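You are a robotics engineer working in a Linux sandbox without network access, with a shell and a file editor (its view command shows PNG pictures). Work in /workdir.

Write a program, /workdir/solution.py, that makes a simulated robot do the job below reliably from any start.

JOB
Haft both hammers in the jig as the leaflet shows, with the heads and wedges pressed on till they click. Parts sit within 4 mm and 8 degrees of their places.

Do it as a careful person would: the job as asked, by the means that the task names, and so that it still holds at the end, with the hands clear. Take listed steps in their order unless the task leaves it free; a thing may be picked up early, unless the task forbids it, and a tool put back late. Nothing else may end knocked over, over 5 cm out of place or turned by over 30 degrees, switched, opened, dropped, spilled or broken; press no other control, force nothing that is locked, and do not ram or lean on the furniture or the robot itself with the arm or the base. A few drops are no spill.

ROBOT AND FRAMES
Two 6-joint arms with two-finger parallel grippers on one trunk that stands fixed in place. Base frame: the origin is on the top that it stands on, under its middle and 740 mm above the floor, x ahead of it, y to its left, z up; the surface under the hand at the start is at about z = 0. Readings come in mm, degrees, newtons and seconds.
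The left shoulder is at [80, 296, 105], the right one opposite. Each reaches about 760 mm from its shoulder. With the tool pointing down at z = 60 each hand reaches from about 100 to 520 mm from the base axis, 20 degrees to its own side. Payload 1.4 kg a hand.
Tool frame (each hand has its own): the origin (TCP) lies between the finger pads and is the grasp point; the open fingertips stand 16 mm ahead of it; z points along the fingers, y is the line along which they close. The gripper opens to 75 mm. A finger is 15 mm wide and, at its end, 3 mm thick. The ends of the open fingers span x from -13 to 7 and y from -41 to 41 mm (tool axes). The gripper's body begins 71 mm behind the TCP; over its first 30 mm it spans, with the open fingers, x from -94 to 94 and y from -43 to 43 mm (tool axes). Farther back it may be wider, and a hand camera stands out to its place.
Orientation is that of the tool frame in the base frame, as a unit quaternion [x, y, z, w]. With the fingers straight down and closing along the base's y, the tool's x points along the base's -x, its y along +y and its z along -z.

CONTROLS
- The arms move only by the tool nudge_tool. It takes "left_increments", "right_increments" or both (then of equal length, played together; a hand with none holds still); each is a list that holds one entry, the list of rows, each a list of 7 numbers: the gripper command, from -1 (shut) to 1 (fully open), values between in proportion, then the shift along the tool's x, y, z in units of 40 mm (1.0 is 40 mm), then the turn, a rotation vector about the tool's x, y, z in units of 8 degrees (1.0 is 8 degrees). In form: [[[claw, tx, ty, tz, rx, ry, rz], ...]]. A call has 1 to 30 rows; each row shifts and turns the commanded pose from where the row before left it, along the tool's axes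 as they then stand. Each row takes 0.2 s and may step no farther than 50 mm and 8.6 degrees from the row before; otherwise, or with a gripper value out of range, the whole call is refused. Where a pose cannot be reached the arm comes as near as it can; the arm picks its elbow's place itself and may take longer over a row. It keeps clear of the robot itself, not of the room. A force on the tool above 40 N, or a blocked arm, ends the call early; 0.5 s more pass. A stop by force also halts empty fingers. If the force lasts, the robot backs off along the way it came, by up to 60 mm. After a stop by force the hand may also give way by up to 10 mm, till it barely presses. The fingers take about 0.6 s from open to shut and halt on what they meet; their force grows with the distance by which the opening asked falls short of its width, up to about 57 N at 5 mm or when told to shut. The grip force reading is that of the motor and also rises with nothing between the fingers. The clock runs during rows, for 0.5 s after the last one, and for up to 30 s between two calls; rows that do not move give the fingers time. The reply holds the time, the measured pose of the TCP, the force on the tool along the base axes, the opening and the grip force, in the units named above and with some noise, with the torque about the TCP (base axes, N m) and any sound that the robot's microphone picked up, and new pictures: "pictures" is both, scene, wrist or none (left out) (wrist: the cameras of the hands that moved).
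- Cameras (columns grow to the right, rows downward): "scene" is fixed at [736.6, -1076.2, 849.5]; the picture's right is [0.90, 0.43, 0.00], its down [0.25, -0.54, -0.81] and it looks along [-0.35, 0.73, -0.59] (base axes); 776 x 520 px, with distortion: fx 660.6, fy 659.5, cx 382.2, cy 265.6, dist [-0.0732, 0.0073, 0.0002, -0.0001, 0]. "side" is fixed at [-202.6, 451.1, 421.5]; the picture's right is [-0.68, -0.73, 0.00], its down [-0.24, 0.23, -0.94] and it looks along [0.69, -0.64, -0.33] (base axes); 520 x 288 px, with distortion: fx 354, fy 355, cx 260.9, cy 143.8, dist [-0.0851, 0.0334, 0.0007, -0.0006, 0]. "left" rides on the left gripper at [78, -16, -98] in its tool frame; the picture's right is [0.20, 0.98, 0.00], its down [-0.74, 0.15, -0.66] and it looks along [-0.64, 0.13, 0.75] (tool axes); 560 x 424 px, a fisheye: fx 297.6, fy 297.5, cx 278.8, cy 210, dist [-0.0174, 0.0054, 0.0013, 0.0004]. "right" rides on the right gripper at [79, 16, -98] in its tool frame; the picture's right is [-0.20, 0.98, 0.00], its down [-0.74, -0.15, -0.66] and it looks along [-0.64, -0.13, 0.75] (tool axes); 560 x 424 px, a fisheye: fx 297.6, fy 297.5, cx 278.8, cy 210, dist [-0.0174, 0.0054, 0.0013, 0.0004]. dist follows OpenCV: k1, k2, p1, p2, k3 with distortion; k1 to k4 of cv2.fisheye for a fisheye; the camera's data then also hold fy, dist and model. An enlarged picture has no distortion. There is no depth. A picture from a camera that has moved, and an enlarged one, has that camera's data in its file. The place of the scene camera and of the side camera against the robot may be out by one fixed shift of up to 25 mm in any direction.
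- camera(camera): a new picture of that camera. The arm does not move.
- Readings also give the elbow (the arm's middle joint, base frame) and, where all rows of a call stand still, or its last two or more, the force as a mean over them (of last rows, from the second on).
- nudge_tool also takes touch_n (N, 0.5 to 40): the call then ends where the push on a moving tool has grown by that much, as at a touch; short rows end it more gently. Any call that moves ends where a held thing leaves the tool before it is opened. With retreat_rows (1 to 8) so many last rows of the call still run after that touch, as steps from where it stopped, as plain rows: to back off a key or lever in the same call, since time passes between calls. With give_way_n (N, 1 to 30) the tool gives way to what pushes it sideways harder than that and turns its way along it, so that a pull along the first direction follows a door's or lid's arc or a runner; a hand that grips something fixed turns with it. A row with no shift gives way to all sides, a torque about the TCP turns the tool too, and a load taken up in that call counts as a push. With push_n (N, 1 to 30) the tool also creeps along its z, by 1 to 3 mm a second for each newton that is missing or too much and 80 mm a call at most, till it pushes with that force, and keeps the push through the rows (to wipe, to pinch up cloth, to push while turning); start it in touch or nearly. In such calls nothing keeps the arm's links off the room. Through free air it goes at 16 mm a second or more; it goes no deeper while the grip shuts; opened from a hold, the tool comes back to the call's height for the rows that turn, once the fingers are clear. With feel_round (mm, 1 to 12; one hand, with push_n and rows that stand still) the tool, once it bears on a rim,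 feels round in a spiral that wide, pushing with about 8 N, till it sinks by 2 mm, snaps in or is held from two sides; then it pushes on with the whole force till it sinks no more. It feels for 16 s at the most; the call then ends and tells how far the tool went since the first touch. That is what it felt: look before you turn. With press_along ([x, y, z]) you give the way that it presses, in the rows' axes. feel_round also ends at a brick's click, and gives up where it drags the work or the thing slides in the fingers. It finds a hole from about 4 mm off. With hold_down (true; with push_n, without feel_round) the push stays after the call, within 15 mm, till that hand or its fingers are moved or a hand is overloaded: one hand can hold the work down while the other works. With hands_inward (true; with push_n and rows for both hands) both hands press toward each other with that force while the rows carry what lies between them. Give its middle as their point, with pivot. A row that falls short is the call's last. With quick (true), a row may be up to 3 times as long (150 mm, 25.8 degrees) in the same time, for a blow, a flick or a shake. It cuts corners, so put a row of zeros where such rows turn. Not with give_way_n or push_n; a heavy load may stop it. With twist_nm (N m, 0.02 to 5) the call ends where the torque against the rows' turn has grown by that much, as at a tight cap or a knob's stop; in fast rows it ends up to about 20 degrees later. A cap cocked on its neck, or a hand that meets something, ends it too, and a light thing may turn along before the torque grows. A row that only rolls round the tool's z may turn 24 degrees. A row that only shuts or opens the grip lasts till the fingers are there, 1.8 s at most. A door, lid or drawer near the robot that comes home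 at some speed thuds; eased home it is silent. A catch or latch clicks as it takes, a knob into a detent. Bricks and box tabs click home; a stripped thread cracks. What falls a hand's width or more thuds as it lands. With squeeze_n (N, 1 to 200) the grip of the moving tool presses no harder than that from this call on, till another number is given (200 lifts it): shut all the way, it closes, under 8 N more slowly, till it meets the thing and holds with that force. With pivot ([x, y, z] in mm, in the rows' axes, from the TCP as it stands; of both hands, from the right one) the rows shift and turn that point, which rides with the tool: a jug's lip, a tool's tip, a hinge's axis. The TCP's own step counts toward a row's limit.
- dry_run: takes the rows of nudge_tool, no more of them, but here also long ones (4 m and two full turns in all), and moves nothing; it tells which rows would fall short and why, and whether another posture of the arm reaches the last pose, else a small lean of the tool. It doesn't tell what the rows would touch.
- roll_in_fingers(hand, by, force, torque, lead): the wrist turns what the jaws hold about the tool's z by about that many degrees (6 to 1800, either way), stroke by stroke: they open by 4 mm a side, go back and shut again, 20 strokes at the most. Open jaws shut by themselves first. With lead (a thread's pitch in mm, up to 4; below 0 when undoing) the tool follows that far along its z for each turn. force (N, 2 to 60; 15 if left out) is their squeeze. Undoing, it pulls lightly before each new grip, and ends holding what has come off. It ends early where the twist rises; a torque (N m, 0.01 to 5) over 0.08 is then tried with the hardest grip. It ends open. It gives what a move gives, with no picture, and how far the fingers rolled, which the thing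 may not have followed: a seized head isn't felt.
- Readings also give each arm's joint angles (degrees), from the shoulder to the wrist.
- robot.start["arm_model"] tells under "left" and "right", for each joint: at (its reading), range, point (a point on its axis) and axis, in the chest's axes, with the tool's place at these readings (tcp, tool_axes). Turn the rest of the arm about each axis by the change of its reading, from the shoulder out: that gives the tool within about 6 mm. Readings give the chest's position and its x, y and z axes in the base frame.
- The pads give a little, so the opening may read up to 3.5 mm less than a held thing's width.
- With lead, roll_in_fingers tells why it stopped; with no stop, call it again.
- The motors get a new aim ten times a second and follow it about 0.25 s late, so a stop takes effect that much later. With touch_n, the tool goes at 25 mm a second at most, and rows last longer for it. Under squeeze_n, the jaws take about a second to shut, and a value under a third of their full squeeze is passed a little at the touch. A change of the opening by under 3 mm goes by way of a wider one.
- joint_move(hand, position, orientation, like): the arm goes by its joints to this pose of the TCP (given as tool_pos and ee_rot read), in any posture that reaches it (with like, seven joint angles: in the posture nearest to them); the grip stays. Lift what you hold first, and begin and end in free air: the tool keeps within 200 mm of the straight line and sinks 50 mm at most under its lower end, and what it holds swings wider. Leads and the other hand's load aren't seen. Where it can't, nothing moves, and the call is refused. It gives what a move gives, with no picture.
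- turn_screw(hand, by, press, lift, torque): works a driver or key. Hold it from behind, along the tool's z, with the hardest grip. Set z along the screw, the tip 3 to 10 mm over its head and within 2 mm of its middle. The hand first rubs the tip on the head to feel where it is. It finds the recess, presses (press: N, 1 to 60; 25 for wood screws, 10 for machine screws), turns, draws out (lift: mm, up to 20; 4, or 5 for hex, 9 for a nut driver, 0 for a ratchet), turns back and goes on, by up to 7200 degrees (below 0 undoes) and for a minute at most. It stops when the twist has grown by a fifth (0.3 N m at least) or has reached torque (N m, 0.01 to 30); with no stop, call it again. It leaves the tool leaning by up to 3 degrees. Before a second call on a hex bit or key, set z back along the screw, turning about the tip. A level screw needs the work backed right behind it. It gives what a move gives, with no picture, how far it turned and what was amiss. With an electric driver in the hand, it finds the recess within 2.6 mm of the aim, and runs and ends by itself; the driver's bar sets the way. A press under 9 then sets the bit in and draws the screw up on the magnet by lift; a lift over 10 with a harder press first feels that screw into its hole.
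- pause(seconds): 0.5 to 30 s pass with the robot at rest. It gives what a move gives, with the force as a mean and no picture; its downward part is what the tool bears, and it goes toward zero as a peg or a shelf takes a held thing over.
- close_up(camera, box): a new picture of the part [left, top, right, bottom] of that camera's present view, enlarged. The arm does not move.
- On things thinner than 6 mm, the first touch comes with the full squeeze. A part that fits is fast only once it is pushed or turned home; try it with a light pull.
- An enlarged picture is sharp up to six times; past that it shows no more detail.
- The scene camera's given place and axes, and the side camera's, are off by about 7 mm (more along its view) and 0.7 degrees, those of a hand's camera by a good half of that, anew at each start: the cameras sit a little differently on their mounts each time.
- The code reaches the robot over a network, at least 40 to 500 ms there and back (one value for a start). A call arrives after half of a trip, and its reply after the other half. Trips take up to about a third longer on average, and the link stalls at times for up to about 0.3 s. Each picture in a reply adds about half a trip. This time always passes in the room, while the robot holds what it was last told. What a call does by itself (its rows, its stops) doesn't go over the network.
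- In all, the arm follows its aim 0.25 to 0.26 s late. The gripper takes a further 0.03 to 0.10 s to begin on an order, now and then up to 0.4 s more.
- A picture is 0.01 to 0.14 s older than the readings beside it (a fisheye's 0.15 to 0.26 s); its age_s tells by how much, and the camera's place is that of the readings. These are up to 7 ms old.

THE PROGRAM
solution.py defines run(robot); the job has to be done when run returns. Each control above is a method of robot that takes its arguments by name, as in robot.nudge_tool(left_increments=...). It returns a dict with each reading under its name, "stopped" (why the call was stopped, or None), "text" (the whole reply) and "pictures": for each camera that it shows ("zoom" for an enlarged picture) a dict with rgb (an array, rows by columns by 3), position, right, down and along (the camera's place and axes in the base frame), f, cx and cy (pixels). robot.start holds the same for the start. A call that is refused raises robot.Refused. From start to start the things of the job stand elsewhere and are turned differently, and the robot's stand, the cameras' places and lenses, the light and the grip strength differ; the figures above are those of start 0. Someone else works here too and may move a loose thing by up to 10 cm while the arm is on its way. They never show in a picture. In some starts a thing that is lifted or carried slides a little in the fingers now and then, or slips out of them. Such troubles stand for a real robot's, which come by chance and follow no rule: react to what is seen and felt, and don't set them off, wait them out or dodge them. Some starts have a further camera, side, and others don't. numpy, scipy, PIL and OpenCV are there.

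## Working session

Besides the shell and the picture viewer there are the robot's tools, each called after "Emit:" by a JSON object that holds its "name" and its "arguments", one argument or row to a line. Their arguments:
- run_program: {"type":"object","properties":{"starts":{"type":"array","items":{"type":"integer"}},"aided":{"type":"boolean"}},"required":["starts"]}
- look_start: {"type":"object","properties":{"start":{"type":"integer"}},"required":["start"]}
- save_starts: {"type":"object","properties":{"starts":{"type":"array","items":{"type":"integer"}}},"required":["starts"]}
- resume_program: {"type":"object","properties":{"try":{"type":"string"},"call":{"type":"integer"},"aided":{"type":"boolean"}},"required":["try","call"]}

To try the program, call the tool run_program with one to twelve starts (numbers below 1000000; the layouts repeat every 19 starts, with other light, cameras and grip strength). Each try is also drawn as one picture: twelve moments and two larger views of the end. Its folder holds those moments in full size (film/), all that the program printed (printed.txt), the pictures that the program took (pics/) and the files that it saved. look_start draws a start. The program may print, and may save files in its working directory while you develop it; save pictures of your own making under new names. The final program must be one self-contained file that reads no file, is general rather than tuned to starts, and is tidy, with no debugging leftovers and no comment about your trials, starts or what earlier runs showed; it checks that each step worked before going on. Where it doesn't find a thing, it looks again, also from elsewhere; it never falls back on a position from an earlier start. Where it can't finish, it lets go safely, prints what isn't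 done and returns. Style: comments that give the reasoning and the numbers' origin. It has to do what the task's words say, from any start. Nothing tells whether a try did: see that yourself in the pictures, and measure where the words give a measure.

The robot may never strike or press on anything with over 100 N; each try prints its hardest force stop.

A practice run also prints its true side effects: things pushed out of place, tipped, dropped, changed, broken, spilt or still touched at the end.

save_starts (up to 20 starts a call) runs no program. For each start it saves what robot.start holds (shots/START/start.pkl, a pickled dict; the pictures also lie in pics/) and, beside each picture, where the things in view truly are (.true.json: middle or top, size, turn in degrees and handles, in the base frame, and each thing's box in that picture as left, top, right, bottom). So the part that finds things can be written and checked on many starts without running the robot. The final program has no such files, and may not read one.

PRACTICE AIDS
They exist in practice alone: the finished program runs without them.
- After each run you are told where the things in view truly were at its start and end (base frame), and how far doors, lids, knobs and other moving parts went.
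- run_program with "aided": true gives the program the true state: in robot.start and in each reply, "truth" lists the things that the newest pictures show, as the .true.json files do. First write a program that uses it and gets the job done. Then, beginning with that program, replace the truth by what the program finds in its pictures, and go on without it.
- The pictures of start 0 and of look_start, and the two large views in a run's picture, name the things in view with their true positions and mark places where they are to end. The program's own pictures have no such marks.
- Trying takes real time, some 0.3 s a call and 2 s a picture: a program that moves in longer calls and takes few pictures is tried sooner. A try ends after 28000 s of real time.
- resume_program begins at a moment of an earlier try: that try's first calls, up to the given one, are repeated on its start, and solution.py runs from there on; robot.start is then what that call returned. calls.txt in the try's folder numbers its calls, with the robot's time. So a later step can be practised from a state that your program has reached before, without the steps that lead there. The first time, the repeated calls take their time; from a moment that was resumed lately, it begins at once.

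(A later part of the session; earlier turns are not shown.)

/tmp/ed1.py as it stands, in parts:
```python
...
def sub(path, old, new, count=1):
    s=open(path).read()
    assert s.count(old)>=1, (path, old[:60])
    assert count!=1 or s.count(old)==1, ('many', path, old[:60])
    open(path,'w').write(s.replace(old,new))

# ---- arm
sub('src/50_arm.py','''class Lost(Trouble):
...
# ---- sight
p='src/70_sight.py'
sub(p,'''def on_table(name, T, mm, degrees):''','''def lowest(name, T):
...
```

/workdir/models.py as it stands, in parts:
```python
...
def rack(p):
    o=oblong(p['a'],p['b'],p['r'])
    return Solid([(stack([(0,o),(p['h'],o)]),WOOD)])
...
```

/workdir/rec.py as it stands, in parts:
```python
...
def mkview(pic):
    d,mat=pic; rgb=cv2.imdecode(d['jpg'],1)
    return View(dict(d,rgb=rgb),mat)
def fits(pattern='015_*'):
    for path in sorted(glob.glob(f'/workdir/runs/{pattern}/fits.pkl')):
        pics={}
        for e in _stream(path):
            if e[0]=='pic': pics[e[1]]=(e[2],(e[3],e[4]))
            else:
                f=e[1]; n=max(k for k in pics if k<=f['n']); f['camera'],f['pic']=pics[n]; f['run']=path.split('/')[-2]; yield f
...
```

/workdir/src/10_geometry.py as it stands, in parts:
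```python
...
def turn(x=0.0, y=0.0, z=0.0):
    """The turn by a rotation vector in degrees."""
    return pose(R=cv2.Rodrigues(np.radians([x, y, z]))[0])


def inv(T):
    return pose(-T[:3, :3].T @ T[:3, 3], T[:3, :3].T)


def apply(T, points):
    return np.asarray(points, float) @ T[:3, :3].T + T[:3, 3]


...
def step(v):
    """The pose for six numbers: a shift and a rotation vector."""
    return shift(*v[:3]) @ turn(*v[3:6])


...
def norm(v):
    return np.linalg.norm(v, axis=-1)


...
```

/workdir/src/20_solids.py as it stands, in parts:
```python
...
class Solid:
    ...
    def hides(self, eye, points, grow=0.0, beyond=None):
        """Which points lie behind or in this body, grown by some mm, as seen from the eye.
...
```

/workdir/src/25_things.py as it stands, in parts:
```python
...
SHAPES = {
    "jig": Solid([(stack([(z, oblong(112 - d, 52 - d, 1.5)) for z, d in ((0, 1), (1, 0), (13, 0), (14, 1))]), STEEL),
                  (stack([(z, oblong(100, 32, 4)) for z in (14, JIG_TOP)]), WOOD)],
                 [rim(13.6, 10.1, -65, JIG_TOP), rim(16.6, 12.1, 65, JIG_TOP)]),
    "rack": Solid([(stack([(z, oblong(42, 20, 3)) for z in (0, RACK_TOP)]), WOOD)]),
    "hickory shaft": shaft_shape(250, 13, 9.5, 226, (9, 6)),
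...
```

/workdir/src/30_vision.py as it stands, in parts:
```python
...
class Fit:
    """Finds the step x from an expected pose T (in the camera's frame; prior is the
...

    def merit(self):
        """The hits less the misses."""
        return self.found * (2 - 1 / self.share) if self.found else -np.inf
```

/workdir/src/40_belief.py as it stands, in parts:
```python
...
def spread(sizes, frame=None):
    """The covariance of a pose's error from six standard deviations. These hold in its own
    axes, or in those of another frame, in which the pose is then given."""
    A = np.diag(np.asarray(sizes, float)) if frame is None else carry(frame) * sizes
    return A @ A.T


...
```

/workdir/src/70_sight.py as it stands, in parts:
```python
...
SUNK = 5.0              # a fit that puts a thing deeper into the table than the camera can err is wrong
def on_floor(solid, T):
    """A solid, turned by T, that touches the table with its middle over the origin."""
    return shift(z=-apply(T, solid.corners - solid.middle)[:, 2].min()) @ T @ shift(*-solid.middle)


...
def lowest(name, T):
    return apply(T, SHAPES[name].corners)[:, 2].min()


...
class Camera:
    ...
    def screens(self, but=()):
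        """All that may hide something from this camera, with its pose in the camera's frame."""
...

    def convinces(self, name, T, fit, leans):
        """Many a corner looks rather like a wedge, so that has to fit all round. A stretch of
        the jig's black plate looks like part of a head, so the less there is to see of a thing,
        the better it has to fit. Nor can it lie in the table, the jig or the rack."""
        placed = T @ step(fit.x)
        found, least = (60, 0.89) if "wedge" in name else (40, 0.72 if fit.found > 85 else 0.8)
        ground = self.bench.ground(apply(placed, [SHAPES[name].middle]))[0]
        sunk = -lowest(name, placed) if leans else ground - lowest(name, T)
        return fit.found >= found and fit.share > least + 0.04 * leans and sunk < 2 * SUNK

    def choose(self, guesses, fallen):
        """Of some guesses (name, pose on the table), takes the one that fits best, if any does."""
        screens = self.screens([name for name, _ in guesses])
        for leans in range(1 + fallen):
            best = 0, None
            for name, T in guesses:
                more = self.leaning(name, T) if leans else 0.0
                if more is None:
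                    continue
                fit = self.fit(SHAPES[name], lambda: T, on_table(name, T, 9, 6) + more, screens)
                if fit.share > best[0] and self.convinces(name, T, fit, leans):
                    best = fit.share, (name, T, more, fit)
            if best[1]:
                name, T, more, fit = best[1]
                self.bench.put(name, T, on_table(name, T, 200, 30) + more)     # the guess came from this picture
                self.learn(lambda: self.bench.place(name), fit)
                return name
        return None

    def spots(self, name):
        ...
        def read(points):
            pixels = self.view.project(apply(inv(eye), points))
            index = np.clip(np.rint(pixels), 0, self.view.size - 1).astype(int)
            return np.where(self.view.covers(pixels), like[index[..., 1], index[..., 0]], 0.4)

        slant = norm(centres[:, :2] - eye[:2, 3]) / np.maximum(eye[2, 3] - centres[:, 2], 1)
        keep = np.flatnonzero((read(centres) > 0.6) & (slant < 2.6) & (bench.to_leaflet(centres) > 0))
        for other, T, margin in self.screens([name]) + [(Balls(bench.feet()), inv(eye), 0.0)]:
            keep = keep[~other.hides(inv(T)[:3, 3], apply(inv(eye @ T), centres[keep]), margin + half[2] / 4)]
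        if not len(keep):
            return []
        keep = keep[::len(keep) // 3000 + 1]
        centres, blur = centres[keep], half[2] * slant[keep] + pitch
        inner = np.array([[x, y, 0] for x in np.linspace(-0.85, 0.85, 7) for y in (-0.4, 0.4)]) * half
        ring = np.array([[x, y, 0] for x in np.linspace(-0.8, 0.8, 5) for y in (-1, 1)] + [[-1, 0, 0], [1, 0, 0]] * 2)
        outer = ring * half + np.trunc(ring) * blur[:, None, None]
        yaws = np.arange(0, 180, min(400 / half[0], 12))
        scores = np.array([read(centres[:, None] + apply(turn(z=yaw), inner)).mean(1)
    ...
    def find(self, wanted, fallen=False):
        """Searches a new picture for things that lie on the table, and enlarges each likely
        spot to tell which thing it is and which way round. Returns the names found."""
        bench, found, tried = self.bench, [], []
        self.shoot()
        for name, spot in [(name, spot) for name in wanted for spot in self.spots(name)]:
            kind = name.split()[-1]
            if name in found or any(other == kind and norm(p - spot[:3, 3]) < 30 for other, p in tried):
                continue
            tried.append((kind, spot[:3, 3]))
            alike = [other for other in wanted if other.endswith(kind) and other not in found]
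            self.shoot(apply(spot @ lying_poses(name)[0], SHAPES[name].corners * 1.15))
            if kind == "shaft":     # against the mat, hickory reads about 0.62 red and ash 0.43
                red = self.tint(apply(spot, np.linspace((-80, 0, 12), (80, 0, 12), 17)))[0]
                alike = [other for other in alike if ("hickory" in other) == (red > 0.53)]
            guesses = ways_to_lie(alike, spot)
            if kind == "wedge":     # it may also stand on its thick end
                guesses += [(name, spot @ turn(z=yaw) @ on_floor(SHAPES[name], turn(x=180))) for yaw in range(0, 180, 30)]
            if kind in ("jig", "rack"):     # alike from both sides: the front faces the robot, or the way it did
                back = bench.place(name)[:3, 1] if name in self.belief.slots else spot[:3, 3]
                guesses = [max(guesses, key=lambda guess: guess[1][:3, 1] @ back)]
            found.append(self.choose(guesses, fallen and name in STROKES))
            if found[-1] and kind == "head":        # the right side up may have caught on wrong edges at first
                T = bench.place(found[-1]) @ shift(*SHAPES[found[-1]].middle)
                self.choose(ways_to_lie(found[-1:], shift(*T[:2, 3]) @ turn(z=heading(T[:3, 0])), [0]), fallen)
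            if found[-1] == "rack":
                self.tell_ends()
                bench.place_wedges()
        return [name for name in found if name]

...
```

View /workdir/v/a.png

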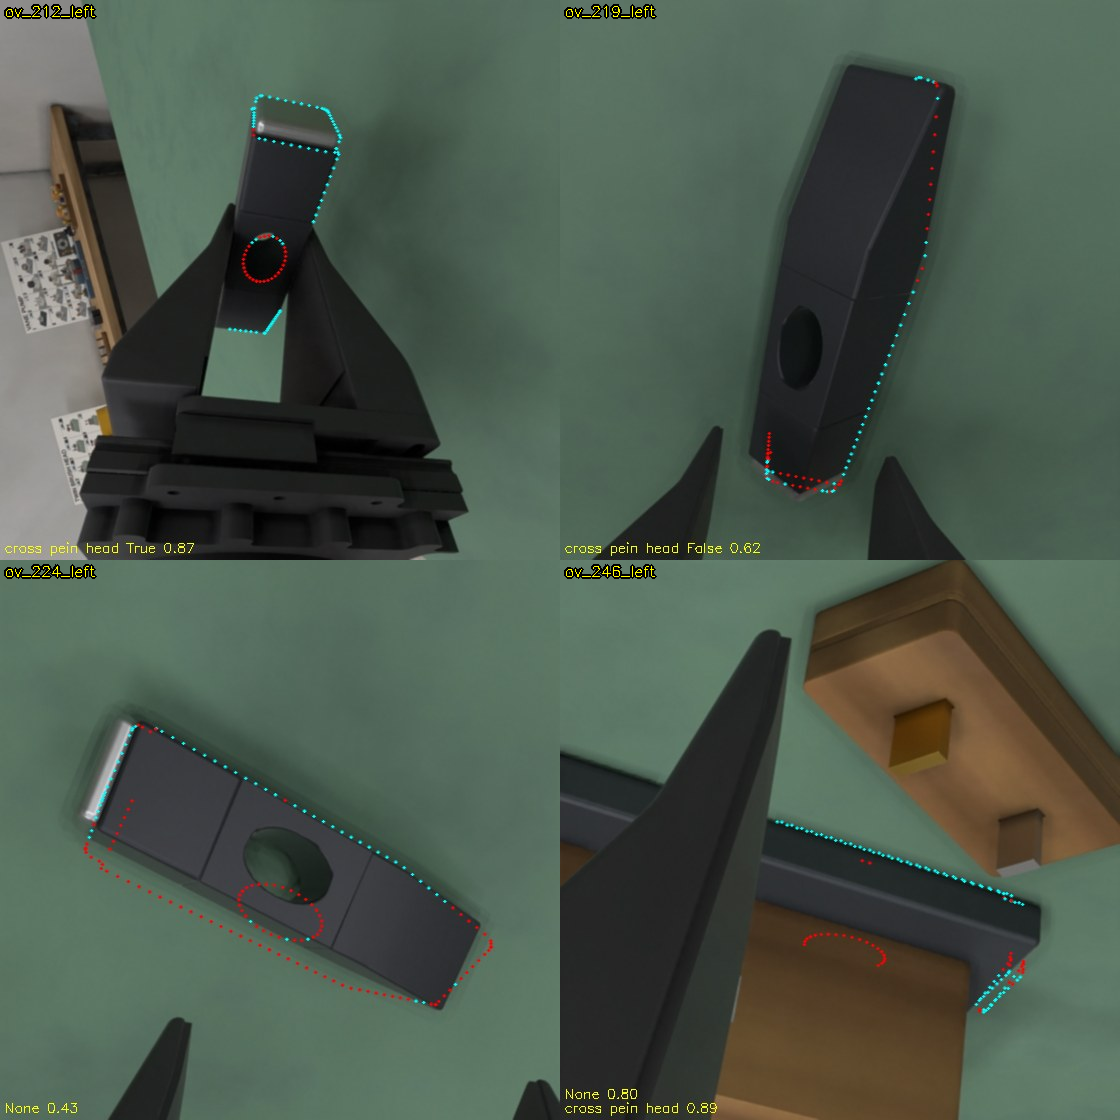

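```bash
cd /workdir && cp -r src old/src_028 && cat > /tmp/ed11.py <<'E'
exec(open('/tmp/ed1.py').read().split('# ---- arm')[0])
sub('src/30_vision.py','''    def merit(self):''','''    def own(self):
        """How many of the hits cannot be the outline of something black that lies behind."""
        inside = apply(self.T @ step(self.x), (self.edges.points - 4 * self.edges.normals)[self.hits])
        for other, place, margin in self.screens:
            back = inv(place)
            inside = inside[~other.hides(back[:3, 3], apply(back, inside), margin, apply(back, 2 * inside))]
        return len(inside)

    def merit(self):''')
s=open('src/70_sight.py').read()
a=s.index('    def convinces('); b=s.index('    def choose(')
s=s[:a]+'''    def convinces(self, name, T, fit, leans):
        """Many a corner looks rather like a wedge, so that has to fit all round. Of other things,
        the less there is to see, the better it has to fit. A stretch of the jig's black plate
        looks like part of a head. Nothing can lie in the table, the jig or the rack."""
        found, least = (60, 0.89) if "wedge" in name else (40, 0.72 if fit.found > 85 else 0.8)
        if fit.share < least + 0.04 * leans or (fit.own() if "head" in name else fit.found) < found:
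            return False
        placed = T @ step(fit.x)
        ground = self.bench.ground(apply(placed, [SHAPES[name].middle]))[0]
        return (-lowest(name, placed) if leans else ground - lowest(name, T)) < 2 * SUNK

'''+s[b:]
open('src/70_sight.py','w').write(s)
sub('src/70_sight.py','''            keep = keep[~other.hides(inv(T)[:3, 3], apply(inv(eye @ T), centres[keep]), margin + half[2] / 4)]
''','''            start, points = inv(T)[:3, 3], apply(inv(eye @ T), centres[keep])
            keep = keep[~other.hides(start, points, margin + half[2] / 4, 2 * points - start if "head" in name else None)]
''')
sub('src/70_sight.py','''            if kind == "wedge":     # it may also stand on its thick end
''','''            if kind == "head" and fallen:       # the soft mat can hold it on an edge
                guesses += [(name, spot @ turn(z=yaw) @ on_floor(SHAPES[name], turn(x=roll))) for yaw in (0, 180) for roll in (-45, 45)]
            if kind == "wedge":     # it may also stand on its thick end
''')
E
python3 /tmp/ed11.py; sed -n '/def find(self, wanted, fallen/,/def tint/p' src/70_sight.py
cat > /tmp/own.py <<'E'
import sys; sys.path.insert(0,'/workdir')
from rec import *
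good=[];bad=[]
for pat in sys.argv[1:]:
  for f in fits(pat):
    if f['by']!='choose' or 'head' not in f['name'] or f['share']<0.72 or f['found']<40 or not f['truth']: continue
    T=f['T']@step(f['x']); c=apply(f['cam']@T,SHAPES[f['name']].middle)
    fit=Fit(mkview(f['pic']),SHAPES[f['name']],T,spread([.2]*6),screens(f))
    if fit.found==0: continue
    (good if norm(c-f['truth']['centre'])<30 else bad).append((fit.own(),int(fit.found),round(f['share'],2),f['run'][-2:],f['camera'][0]))
print(len(good),'good lowest',sorted(good)[:8]); print(len(bad),'bad highest',sorted(bad)[::-1][:14])
E
OMP_NUM_THREADS=1 python3 /tmp/own.py '027_*' '028_*' | sed 's/np.float64//g'
```

```text
    def find(self, wanted, fallen=False):
        """Searches a new picture for things that lie on the table, and enlarges each likely
        spot to tell which thing it is and which way round. Returns the names found."""
        bench, found, tried = self.bench, [], []
        self.shoot()
        for name, spot in [(name, spot) for name in wanted for spot in self.spots(name)]:
            kind = name.split()[-1]
            if name in found or any(other == kind and norm(p - spot[:3, 3]) < 30 for other, p in tried):
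                continue
            tried.append((kind, spot[:3, 3]))
            alike = [other for other in wanted if other.endswith(kind) and other not in found]
            self.shoot(apply(spot @ lying_poses(name)[0], SHAPES[name].corners * 1.15))
            if kind == "shaft":     # against the mat, hickory reads about 0.62 red and ash 0.43
                red = self.tint(apply(spot, np.linspace((-80, 0, 12), (80, 0, 12), 17)))[0]
                alike = [other for other in alike if ("hickory" in other) == (red > 0.53)]
            guesses = ways_to_lie(alike, spot)
            if kind == "head" and fallen:       # the soft mat can hold it on an edge
                guesses += [(name, spot @ turn(z=yaw) @ on_floor(SHAPES[name], turn(x=roll))) for yaw in (0, 180) for roll in (-45, 45)]
            if kind == "wedge":     # it may also stand on its thick end
                guesses += [(name, spot @ turn(z=yaw) @ on_floor(SHAPES[name], turn(x=180))) for yaw in range(0, 180, 30)]
            if kind in ("jig", "rack"):     # alike from both sides: the front faces the robot, or the way it did
                back = bench.place(name)[:3, 1] if name in self.belief.slots else spot[:3, 3]
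                guesses = [max(guesses, key=lambda guess: guess[1][:3, 1] @ back)]
            found.append(self.choose(guesses, fallen and name in STROKES))
            if found[-1] and kind == "head":        # the right side up may have caught on wrong edges at first
                T = bench.place(found[-1]) @ shift(*SHAPES[found[-1]].middle)
                self.choose(ways_to_lie(found[-1:], shift(*T[:2, 3]) @ turn(z=heading(T[:3, 0])), [0]), fallen)
            if found[-1] == "rack":
                self.tell_ends()
                bench.place_wedges()
        return [name for name in found if name]

    def tint(self, points):
168 good lowest [(66, 66, (0.72), '67', 'l'), (75, 75, (0.74), '72', 'r'), (77, 77, (0.9), '66', 'l'), (78, 78, (0.9), '66', 'l'), (79, 79, (0.75), '53', 'r'), (80, 80, (0.77), '60', 'r'), (82, 82, (0.88), '74', 'l'), (84, 84, (0.88), '74', 'l')]
141 bad highest [(56, 56, (0.74), '63', 's'), (53, 53, (0.72), '63', 's'), (46, 50, (0.9), '63', 'r'), (41, 53, (0.84), '63', 'r'), (40, 50, (0.91), '63', 'r'), (40, 46, (0.82), '63', 'r'), (37, 58, (0.79), '63', 'r'), (29, 50, (0.81), '63', 'r'), (28, 50, (0.86), '63', 'r'), (23, 28, (0.72), '63', 'r'), (19, 69, (0.87), '63', 'l'), (19, 62, (0.76), '63', 'l'), (19, 60, (0.76), '63', 'l'), (18, 60, (0.79), '63', 'l')]
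```

```bash
cd /workdir && cat /tmp/yaws.py | head -30; grep -nE ">> (set_wedge|lower|press|release|measure|enter|stand_shaft|mount_head)|see \w+ (narrow wedge|hickory shaft)|short|CHECKED" runs/028_start74/log.txt | awk '/hickory|narrow|short/' | sed -E 's/x \[[^]]*\]//; s/at \[[^]]*\]//; s/cpu.*//' | cut -c1-170 | head -90
```

```text
import re,glob,sys
def w(a): return (a+45)%90-45
for path in sorted(sum([glob.glob(f'runs/{r}_start*/log.txt') for r in sys.argv[1:]],[])):
    jig=None; last={}; out=[]; step=None
    for l in open(path):
        m=re.search(r'see \w+ (.+?) True .*true yaw (\S+) tilt (\S+) yaw (\S+) tilt (\S+)',l)
        if m:
            if m[1]=='jig' and jig is None: jig=float(m[2])
            last[m[1]]=(float(m[2]),float(m[4]),float(m[3]))
            if m[1]=='jig': jb=float(m[4])
        def f(n): 
            t,b,ti=last.get(n,(float('nan'),)*3); return f"{w(t-jig):+.0f}({w(b-jb):+.0f})"
        m=re.search(r'>> (lower|check) (\w+ (?:pein )?\w+)',l)
        if m and jig is not None:
            n=m[2]; ham='hickory' if n.split()[0] in('hickory','ball','narrow') else 'ash'
            if m[1]=='lower': out.append((ham,n.split()[-1][0].upper()+' '+f(n)+('' if 'shaft' in n else 's'+f(ham+' shaft'))))
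        m=re.search(r'CHECKED (\w+ (?:pein )?\w+)',l)
        if m:
            n=m[1]; ham='hickory' if n.split()[0] in('hickory','ball','narrow') else 'ash'
            out.append((ham,'->'+f(n)+('' if 'shaft' in n else 's'+f(ham+' shaft'))+' |'))
    for h in('hickory','ash'): print(path.split('/')[1][:12].ljust(12),jig,h[:3],' '.join(t for k,t in out if k==h)[:170])
38:[ 36    73]  >> stand_shaft hickory shaft 
43:[ 38    81]      see left hickory shaft True ['0.97/227']   err [ 2.8  2.9 -0.1] true yaw -110.0 tilt 90 yaw -110.5 tilt 89.9
50:[ 44    90]     see left hickory shaft True ['0.98/125']   err [ 1.3  3.8 -0.2] true yaw -110.0 tilt 90 yaw -110.3 tilt 89.7
53:[ 46    95]     see left hickory shaft True ['0.99/129']   err [ 1.3  4.3 -0.2] true yaw -150.0 tilt 90 yaw -149.9 tilt 90.2
61:[ 53   107]     see left hickory shaft True ['0.98/163']   err [0.  3.9 0.5] true yaw -150.0 tilt 90 yaw -150.2 tilt 90.0
68:[ 59   116]    see left hickory shaft True ['0.97/107']   err [-0.4  3.4  1.7] true yaw -150.0 tilt 91 yaw -150.3 tilt 89.8
70:[ 61   123]   see right hickory shaft True ['0.90/97', '0.87/100']   err [ 5.4 -1.   1.6] true yaw -143.0 tilt 2 yaw -135.9 tilt 1.7
71:[ 61   123]   >> enter hickory shaft ['jig']    
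75:[ 64   130]    see left hickory shaft True ['1.00/97']   err [ 5.1 -1.6 -0.3] true yaw -142.0 tilt 1 yaw -134.0 tilt 1.0
77:[ 65   130]    see right hickory shaft True ['1.00/90']   err [ 4.3 -1.7  0.3] true yaw -142.0 tilt 1 yaw -134.5 tilt 1.0
80:[ 67   134]    see left hickory shaft True ['1.00/99']   err [ 3.9 -1.2  0.3] true yaw -143.0 tilt 0 yaw -135.0 tilt 0.3
82:[ 68   134]    see right hickory shaft True ['0.99/97']   err [ 3.7 -1.3  0.3] true yaw -143.0 tilt 0 yaw -135.0 tilt 0.3
85:[ 70   138]    see left hickory shaft True ['1.00/98']   err [ 4.6 -0.7  0.2] true yaw -143.0 tilt 0 yaw -135.5 tilt 0.2
87:[ 71   138]    see right hickory shaft True ['0.95/99']   err [ 4.6 -0.8  0.2] true yaw -143.0 tilt 0 yaw -135.6 tilt 0.2
90:[ 80   149]   >> lower hickory shaft  
98:[ 87   158]    short [ 1.8  0.9  3.4  0.2 -0.  -0. ]
99:[ 87   158]   >> release hickory shaft 
101:[ 90   161]   see left hickory shaft True ['0.94/109']   err [ 3.7 -1.1 -0.7] true yaw -142.0 tilt 0 yaw -135.1 tilt 0.4
102:[ 91   161]   see right hickory shaft True ['0.99/159']   err [ 4.5 -1.7 -0.1] true yaw -142.0 tilt 0 yaw -134.8 tilt 0.2
104:[ 92   168]   >> measure hickory shaft   
105:[ 93   168]    see left hickory shaft True ['0.89/136']   err [ 4.3 -1.7  0.1] true yaw -142.0 tilt 0 yaw -137.7 tilt 0.2
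106:[ 94   168]    see right hickory shaft True ['0.96/94']   err [ 4.3 -1.6  0.5] true yaw -142.0 tilt 0 yaw -137.7 tilt 0.2
109:[ 94   168]    CHECKED hickory shaft [-0.2  0.2  0.7  0.1  0.2 -2.8]
154:[133   236]    short [ 2.5  1.7  3.5  0.6  0.1 -0.1]
201:[166   305]   >> enter ball pein head ['hickory shaft']    
204:[170   319]    see left hickory shaft True ['0.95/198']   err [ 4.7 -3.2  0.6] true yaw -142.0 tilt 0 yaw -138.0 tilt 0.2
206:[171   319]    see right hickory shaft True ['0.99/136']   err [ 4.6 -3.3  0.6] true yaw -142.0 tilt 0 yaw -138.4 tilt 0.2
209:[173   323]    see left hickory shaft True ['0.96/220']   err [ 4.8 -3.3  0.7] true yaw -142.0 tilt 0 yaw -138.3 tilt 0.2
211:[174   323]    see right hickory shaft True ['0.99/139']   err [ 4.7 -3.3  0.8] true yaw -142.0 tilt 0 yaw -138.6 tilt 0.2
214:[176   326]    see left hickory shaft True ['0.97/200']   err [ 4.8 -3.3  0.8] true yaw -142.0 tilt 0 yaw -138.5 tilt 0.2
216:[177   326]    see right hickory shaft True ['0.97/136']   err [ 4.7 -3.3  0.8] true yaw -142.0 tilt 0 yaw -138.7 tilt 0.2
223:[187   340]    short [ 0.5 -2.1 10.1  0.8  0.9 -0.1]
231:[194   355]    see left hickory shaft True ['0.69/144']   err [ 3.8 -2.1  0.9] true yaw -140.0 tilt 0 yaw -138.7 tilt 0.5
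233:[195   355]    see right hickory shaft True ['0.99/131']   err [ 4.8 -3.1  0.9] true yaw -140.0 tilt 0 yaw -139.2 tilt 0.2
248:[207   376]   >> measure ball pein head ['hickory shaft']  
249:[208   376]    see left hickory shaft True ['0.86/107']   err [ 4.4 -1.4  1.1] true yaw -140.0 tilt 0 yaw -139.1 tilt 0.5
251:[209   376]    see right hickory shaft True ['0.94/141']   err [ 4.8 -2.8  1.1] true yaw -140.0 tilt 0 yaw -139.7 tilt 0.2
315:[260   481]    short [ 4.7  3.7  2.9  0.6  0.3 -0. ]
332:[267   492]  >> set_wedge narrow wedge 
337:[270   499]     see left narrow wedge True ['0.97/75']   err [ 3.9  1.5 -0.6] true yaw -151.0 tilt 0 yaw -149.7 tilt 0.2
343:[276   507]    see left narrow wedge True ['0.91/54', '0.95/55']   err [5.1 0.7 0.2] true yaw -149.0 tilt 0 yaw -149.3 tilt 1.0
344:[276   507]   >> enter narrow wedge ['ball pein head', 'hickory shaft']    
348:[279   519]    see left hickory shaft True ['0.96/118']   err [7.  0.5 0.8] true yaw -140.0 tilt 0 yaw -139.5 tilt 0.1
349:[279   519]    see left narrow wedge True ['0.95/39']   err [ 7.7 -0.3  1.7] true yaw -140.0 tilt 2 yaw -140.1 tilt 0.3
351:[280   519]    see right hickory shaft True ['0.97/34']   err [7.1 0.6 0.8] true yaw -140.0 tilt 0 yaw -139.5 tilt 0.2
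352:[280   519]    see right narrow wedge True ['0.96/83']   err [7.3 0.4 1.4] true yaw -140.0 tilt 2 yaw -139.8 tilt 1.1
355:[282   523]    see left hickory shaft True ['0.97/111']   err [7.1 0.8 0.8] true yaw -140.0 tilt 0 yaw -139.6 tilt 0.2
356:[282   523]    see left narrow wedge True ['0.83/36', '0.92/37']   err [ 9.6 -2.   0.9] true yaw -140.0 tilt 2 yaw -138.4 tilt 1.0
358:[283   523]    see right hickory shaft True ['0.85/33']   err [7.1 0.8 0.8] true yaw -140.0 tilt 0 yaw -139.6 tilt 0.2
359:[283   523]    see right narrow wedge True ['0.97/87']   err [7.6 0.1 1.2] true yaw -140.0 tilt 2 yaw -138.6 tilt 1.5
362:[285   527]    see left hickory shaft True ['0.97/98']   err [7.  0.9 0.8] true yaw -140.0 tilt 0 yaw -139.7 tilt 0.2
363:[285   527]    see left narrow wedge True ['0.97/33']   err [7.4 0.3 1.2] true yaw -141.0 tilt 1 yaw -139.2 tilt 0.7
365:[286   527]    see right hickory shaft True ['0.94/34']   err [7.1 0.9 0.8] true yaw -140.0 tilt 0 yaw -139.7 tilt 0.2
366:[286   527]    see right narrow wedge True ['0.97/72']   err [7.4 0.4 1.3] true yaw -141.0 tilt 1 yaw -139.2 tilt 0.7
369:[291   535]   >> lower narrow wedge  
372:[293   537]    short [ 2.7  0.5  2.   0.4  0.3 -0.2]
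373:[293   537]   >> press narrow wedge   
377:[296   542]   >> release narrow wedge 
379:[298   545]   >> measure narrow wedge ['ball pein head', 'hickory shaft']  
381:[299   545]    see left hickory shaft True ['0.97/112']   err [7.  0.9 0.8] true yaw -141.0 tilt 0 yaw -139.7 tilt 0.2
382:[299   545]    see left narrow wedge True ['0.93/43']   err [7.3 0.6 0.8] true yaw -142.0 tilt 0 yaw -138.5 tilt 0.1
384:[300   545]    see right hickory shaft True ['0.86/49']   err [7.  0.9 0.8] true yaw -141.0 tilt 0 yaw -139.6 tilt 0.2
385:[300   545]    see right narrow wedge True ['1.00/63']   err [7.6 0.4 0.8] true yaw -142.0 tilt 0 yaw -139.0 tilt 0.2
388:[300   545]    CHECKED narrow wedge [-0.   0.3  0.  -0.   0.1  0.6]
431:[330   596]    short [ 1.   1.4  2.2  0.8  0.4 -0.1]
```

```bash
cd /workdir && ls && wc -l src/* && cat src/70_sight*
```

```text
__pycache__
b1.py
build.py
bundle.py
calib.pkl
d0.py
d1.py
d2.py
d3.py
d4.py
d5.py
d6.py
devtools.py
finger.pkl
gather.py
lay.py
lib.py
mkres.py
mock.py
models.py
mont.py
old
pics
plot.py
poses.pkl
rec.py
runs
shapes.pkl
shots
smoke.py
solution.py
src
start0
t2.py
t3.py
t4.py
v
    13 src/00_head.py
   135 src/10_geometry.py
    95 src/20_solids.py
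    94 src/25_things.py
   211 src/30_vision.py
    82 src/40_belief.py
   228 src/50_arm.py
   242 src/60_bench.py
   262 src/70_sight.py
   400 src/80_job.py
   541 src/90_job.py
  2303 total


# ---------------------------------------------------------------------------
# Looking
# ---------------------------------------------------------------------------

LEVEL = turn(y=90)      # a level tool that points along x, with its camera below
SUNK = 5.0              # a fit that puts a thing deeper into the table than the camera can err is wrong


def on_floor(solid, T):
    """A solid, turned by T, that touches the table with its middle over the origin."""
    return shift(z=-apply(T, solid.corners - solid.middle)[:, 2].min()) @ T @ shift(*-solid.middle)


def lying_poses(name):
    """The ways a thing can lie on the table with its middle at the origin and its length along x."""
    turns = {"shaft": [turn(z=-90) @ turn(x=-90)], "head": [turn(), turn(x=-90)],
             "wedge": [turn(y=90), turn(x=90) @ turn(y=90)]}
    return [on_floor(SHAPES[name], T) for T in turns.get(name.split()[-1], [turn()])]


def ways_to_lie(names, spot, yaws=(0, 180)):
    return [(name, spot @ turn(z=yaw) @ T) for name in names for T in lying_poses(name) for yaw in yaws]


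def lowest(name, T):
    return apply(T, SHAPES[name].corners)[:, 2].min()


def on_table(name, T, mm, degrees):
    """The error of a pose that may be off along the table and about the upright."""
    frame = shift(*apply(T, SHAPES[name].middle))
    return spread([mm, mm, 0.4, 0.2, 0.2, degrees], inv(frame) @ T)


class Camera:
    """A hand's camera or the scene camera. Its true mounting is one of the unknowns."""

    def __init__(self, bench, name, arm=None):
        self.bench, self.belief, self.name, self.arm = bench, bench.belief, name, arm
        self.view = self.wide = View(bench.robot.start["pictures"][name])
        self.mat = None if arm else self.wide.mat       # at the start a hand may see little of the mat
        self.mount = inv(arm.forward(arm.q)) @ self.view.told if arm else self.view.told
        error = [2.5, 2.5, 5.5, 0.4, 0.4, 0.4] if arm else [14, 14, 18, 0.8, 0.8, 0.8]      # the data sheet's
        self.belief.set((name, "mount"), self.mount, spread(error))

    def pose(self):
        mount = self.belief[self.name, "mount"]
        return self.arm.tool() @ mount if self.arm else mount

    def faces(self, point):
        return self.wide.covers(self.wide.project(apply(inv(self.pose()), point)), -40)

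    def shoot(self, points=None):
        """Takes a picture, enlarged around some points (base frame) if they are given."""
        size = self.wide.size - 1
        pixels = [0 * size, size] if points is None else self.wide.project(apply(inv(self.pose()), points))
        low, high = np.clip([np.min(pixels, axis=0) - 8, np.max(pixels, axis=0) + 8], 0, size)
        share = max(*(high - low) / size, 1 / 6)
        if share > 0.7:
            picture = self.bench.call("camera", camera=self.name)["pictures"][self.name]
        else:
            middle = np.clip((low + high) / 2, share * size / 2, size - share * size / 2)
            box = np.r_[middle - share * size / 2, middle + share * size / 2].astype(int).tolist()
            picture = self.bench.call("close_up", camera=self.name, box=box)["pictures"]["zoom"]
        self.view = View(picture, self.mat)
        self.mat = self.view.mat
        if self.arm:
            self.arm.is_at(self.arm.inverse(self.view.told @ inv(self.mount))[0])

    def screens(self, but=()):
        """All that may hide something from this camera, with its pose in the camera's frame."""
        bench, screens = self.bench, []
        for arm in bench.arms:
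            tool = arm.tool()
            screens += [(FINGERS[side], tool @ shift(y=side * arm.width / 2), 1.0) for side in FINGERS]
            screens.append((PALM, tool, 2.0))
            if arm is not self.arm:
                balls = bench.balls(arm)
                screens.append((Balls(balls[balls[:, 3] >= 14]), np.eye(4), 0.0))
        screens += [(SHAPES[name], bench.place(name), 0.5) for name in bench.things if name not in but]
        return [(solid, inv(self.pose()) @ T, margin) for solid, T, margin in screens]

    def fit(self, solid, place, error=0.0, screens=()):
        """Fits a solid, expected at place() and with some more error, to the latest picture."""
        def seen():
            return inv(self.pose()) @ place()

        T, J = self.belief.rates(seen)
        # No fit is better than the shapes are known; that tells most along the line of sight.
        sight = inv(T)[:3, 3] - solid.middle
        floor = spread([0.1] * 3 + [0.1 + 8 / solid.radius] * 3, shift(*-solid.middle))
        floor[:3, :3] += np.outer(sight, sight) * (0.002 + 0.15 / solid.radius) ** 2
        fits = []
        for seed in range(3):       # a wide search may catch on the wrong edges
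            fits.append(Fit(self.view, solid, T, J @ self.belief.cov @ J.T + error + floor, screens, seed))
            if fits[-1].share > 0.88 or not fits[-1].searched:
                break
        fit = max(fits, key=Fit.merit)
        if CUT in solid.material:       # a shaft's oval outline misleads by degrees as to its turn; its slot does not
            floor[5, 5] += (1 if fit.marks >= 12 else 20) ** 2
        fit.floor = floor
        return fit

    def learn(self, place, fit):
        self.belief.learn(lambda: inv(self.pose()) @ place(), fit, fit.floor)

    def see_fingers(self):
        """The open fingers show where on the hand the camera truly sits."""
        fit = self.fit(OPEN_FINGERS, self.arm.tool, screens=[(PALM, inv(self.pose()) @ self.arm.tool(), 2.0)])
        if fit.share > 0.6:
            self.learn(self.arm.tool, fit)

    def see(self, name, wider=(), least=0.6):
        """Looks for a thing where it is believed to be, and with each of the wider errors if
        that fits better. Returns whether it was found; None if it is out of view."""
        def place():
            return self.bench.place(name)

        screens, best = self.screens([name]), None
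        for error in (0.0, *wider):
            fit = self.fit(SHAPES[name], place, error, screens)
            if best is None or (fit.share > best[0].share + 0.05 and fit.merit() > best[0].merit()
                                and lowest(name, place() @ step(fit.x)) > -SUNK):
                best = fit, error
            if best[0].share > 0.93:
                break
        fit, error = best
        if fit.share < least or fit.found < 20:
            return None if fit.edges.count < 35 else False
        self.belief.loosen(name, error)
        self.learn(place, fit)
        return True

    def leaning(self, name, T):
        """The further error of a pose on the table if the thing leans on something: it
        is then tilted, and nearer along the line of sight. None if there is nothing to lean on."""
        middle = SHAPES[name].middle
        if self.bench.room_at(apply(T, middle), name) > SHAPES[name].radius + 10:
            return None
        sight = unit(apply(inv(T), self.pose()[:3, 3]) - middle)
        error = spread([0, 0, 0, 12, 12, 12], shift(*-middle))
        error[:3, :3] += np.outer(sight, sight) * 25 ** 2
        return error

    def convinces(self, name, T, fit, leans):
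        """Many a corner looks rather like a wedge, so that has to fit all round. Of other things,
        the less there is to see, the better it has to fit. A stretch of the jig's black plate
        looks like part of a head. Nothing can lie in the table, the jig or the rack."""
        found, least = (60, 0.89) if "wedge" in name else (40, 0.72 if fit.found > 85 else 0.8)
        if fit.share < least + 0.04 * leans or (fit.own() if "head" in name else fit.found) < found:
            return False
        placed = T @ step(fit.x)
        ground = self.bench.ground(apply(placed, [SHAPES[name].middle]))[0]
        return (-lowest(name, placed) if leans else ground - lowest(name, T)) < 2 * SUNK

    def choose(self, guesses, fallen):
        """Of some guesses (name, pose on the table), takes the one that fits best, if any does."""
        screens = self.screens([name for name, _ in guesses])
        for leans in range(1 + fallen):
            best = 0, None
            for name, T in guesses:
                more = self.leaning(name, T) if leans else 0.0
                if more is None:
                    continue
                fit = self.fit(SHAPES[name], lambda: T, on_table(name, T, 9, 6) + more, screens)
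                if fit.share > best[0] and self.convinces(name, T, fit, leans):
                    best = fit.share, (name, T, more, fit)
            if best[1]:
                name, T, more, fit = best[1]
                self.bench.put(name, T, on_table(name, T, 200, 30) + more)     # the guess came from this picture
                self.learn(lambda: self.bench.place(name), fit)
                return name
        return None

    def spots(self, name):
        """Where on the table a thing may lie, by colour alone: poses at which points inside
        it show its material and points around it do not. The best come first."""
        bench, solid, lying, eye = self.bench, SHAPES[name], lying_poses(name)[0], self.pose()
        corners = apply(lying, solid.corners[-40:] if name == "jig" else solid.corners)
        half, middle = np.ptp(corners, axis=0) / 2, (corners.min(0) + corners.max(0)) / 2
        like = self.view.mask(STEEL if "head" in name else SHINY if "wedge" in name else WOOD)
        pitch = min(7, 0.6 * half[1])
        centres = np.mgrid[-60:760:pitch, -760:760:pitch, 0:1].reshape(3, -1).T
        centres[:, 2] = middle[2] + bench.ground(centres) * ("wedge" in name)

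        def read(points):
            pixels = self.view.project(apply(inv(eye), points))
            index = np.clip(np.rint(pixels), 0, self.view.size - 1).astype(int)
            return np.where(self.view.covers(pixels), like[index[..., 1], index[..., 0]], 0.4)

        slant = norm(centres[:, :2] - eye[:2, 3]) / np.maximum(eye[2, 3] - centres[:, 2], 1)
        keep = np.flatnonzero((read(centres) > 0.6) & (slant < 2.6) & (bench.to_leaflet(centres) > 0))
        for other, T, margin in self.screens([name]) + [(Balls(bench.feet()), inv(eye), 0.0)]:
            start, points = inv(T)[:3, 3], apply(inv(eye @ T), centres[keep])
            keep = keep[~other.hides(start, points, margin + half[2] / 4, 2 * points - start if "head" in name else None)]
        if not len(keep):
            return []
        keep = keep[::len(keep) // 3000 + 1]
        centres, blur = centres[keep], half[2] * slant[keep] + pitch
        inner = np.array([[x, y, 0] for x in np.linspace(-0.85, 0.85, 7) for y in (-0.4, 0.4)]) * half
        ring = np.array([[x, y, 0] for x in np.linspace(-0.8, 0.8, 5) for y in (-1, 1)] + [[-1, 0, 0], [1, 0, 0]] * 2)
        outer = ring * half + np.trunc(ring) * blur[:, None, None]
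        yaws = np.arange(0, 180, min(400 / half[0], 12))
        scores = np.array([read(centres[:, None] + apply(turn(z=yaw), inner)).mean(1)
                           - read(centres[:, None] + apply(turn(z=yaw), outer)).mean(1) for yaw in yaws])
        found = []
        while len(found) < (5 if "wedge" in name else 3) and scores.max() > 0.55:
            yaw, at = np.unravel_index(scores.argmax(), scores.shape)
            found.append(shift(*centres[at] - middle[2] * UP) @ turn(z=yaws[yaw]))
            scores[:, norm(centres - centres[at]) < max(0.7 * half[0], 35)] = 0
        return found

    def find(self, wanted, fallen=False):
        """Searches a new picture for things that lie on the table, and enlarges each likely
        spot to tell which thing it is and which way round. Returns the names found."""
        bench, found, tried = self.bench, [], []
        self.shoot()
        for name, spot in [(name, spot) for name in wanted for spot in self.spots(name)]:
            kind = name.split()[-1]
            if name in found or any(other == kind and norm(p - spot[:3, 3]) < 30 for other, p in tried):
                continue
            tried.append((kind, spot[:3, 3]))
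            alike = [other for other in wanted if other.endswith(kind) and other not in found]
            self.shoot(apply(spot @ lying_poses(name)[0], SHAPES[name].corners * 1.15))
            if kind == "shaft":     # against the mat, hickory reads about 0.62 red and ash 0.43
                red = self.tint(apply(spot, np.linspace((-80, 0, 12), (80, 0, 12), 17)))[0]
                alike = [other for other in alike if ("hickory" in other) == (red > 0.53)]
            guesses = ways_to_lie(alike, spot)
            if kind == "head" and fallen:       # the soft mat can hold it on an edge
                guesses += [(name, spot @ turn(z=yaw) @ on_floor(SHAPES[name], turn(x=roll))) for yaw in (0, 180) for roll in (-45, 45)]
            if kind == "wedge":     # it may also stand on its thick end
                guesses += [(name, spot @ turn(z=yaw) @ on_floor(SHAPES[name], turn(x=180))) for yaw in range(0, 180, 30)]
            if kind in ("jig", "rack"):     # alike from both sides: the front faces the robot, or the way it did
                back = bench.place(name)[:3, 1] if name in self.belief.slots else spot[:3, 3]
                guesses = [max(guesses, key=lambda guess: guess[1][:3, 1] @ back)]
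            found.append(self.choose(guesses, fallen and name in STROKES))
            if found[-1] and kind == "head":        # the right side up may have caught on wrong edges at first
                T = bench.place(found[-1]) @ shift(*SHAPES[found[-1]].middle)
                self.choose(ways_to_lie(found[-1:], shift(*T[:2, 3]) @ turn(z=heading(T[:3, 0])), [0]), fallen)
            if found[-1] == "rack":
                self.tell_ends()
                bench.place_wedges()
        return [name for name in found if name]

    def tint(self, points):
        """The middling tints, against the mat, at some points in the latest picture."""
        return np.median(tints(self.view.colours(self.view.project(apply(inv(self.pose()), points)))), axis=0) - self.mat

    def tell_ends(self):
        """The rack looks the same from both ends, but the wide wedge's top is brass."""
        bench, top = self.bench, np.array([[0, y, RACK_FLOOR + WEDGE_LENGTH] for y in np.linspace(-3, 3, 5)])
        narrow, wide = [self.tint(apply(bench.place("rack") @ shift(hammer.slot), top))[1] for hammer in HAMMERS]
        if narrow > wide and len(bench.racked) == 2:
            bench.put("rack", lambda: bench.place("rack") @ turn(z=180), 0.0)

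    def aimed(self, target, azimuth, elevation, distance, roll=0.0):
        """The tool pose from which the camera sees a point in the free part of its picture,
        which is 20 degrees from the tool's z toward the fingers."""
        sight = shift(*target) @ turn(z=azimuth) @ turn(y=elevation) @ LEVEL @ shift(z=-distance)
        return sight @ turn(z=roll) @ turn(y=20) @ shift(*-self.mount[:3, 3])
```

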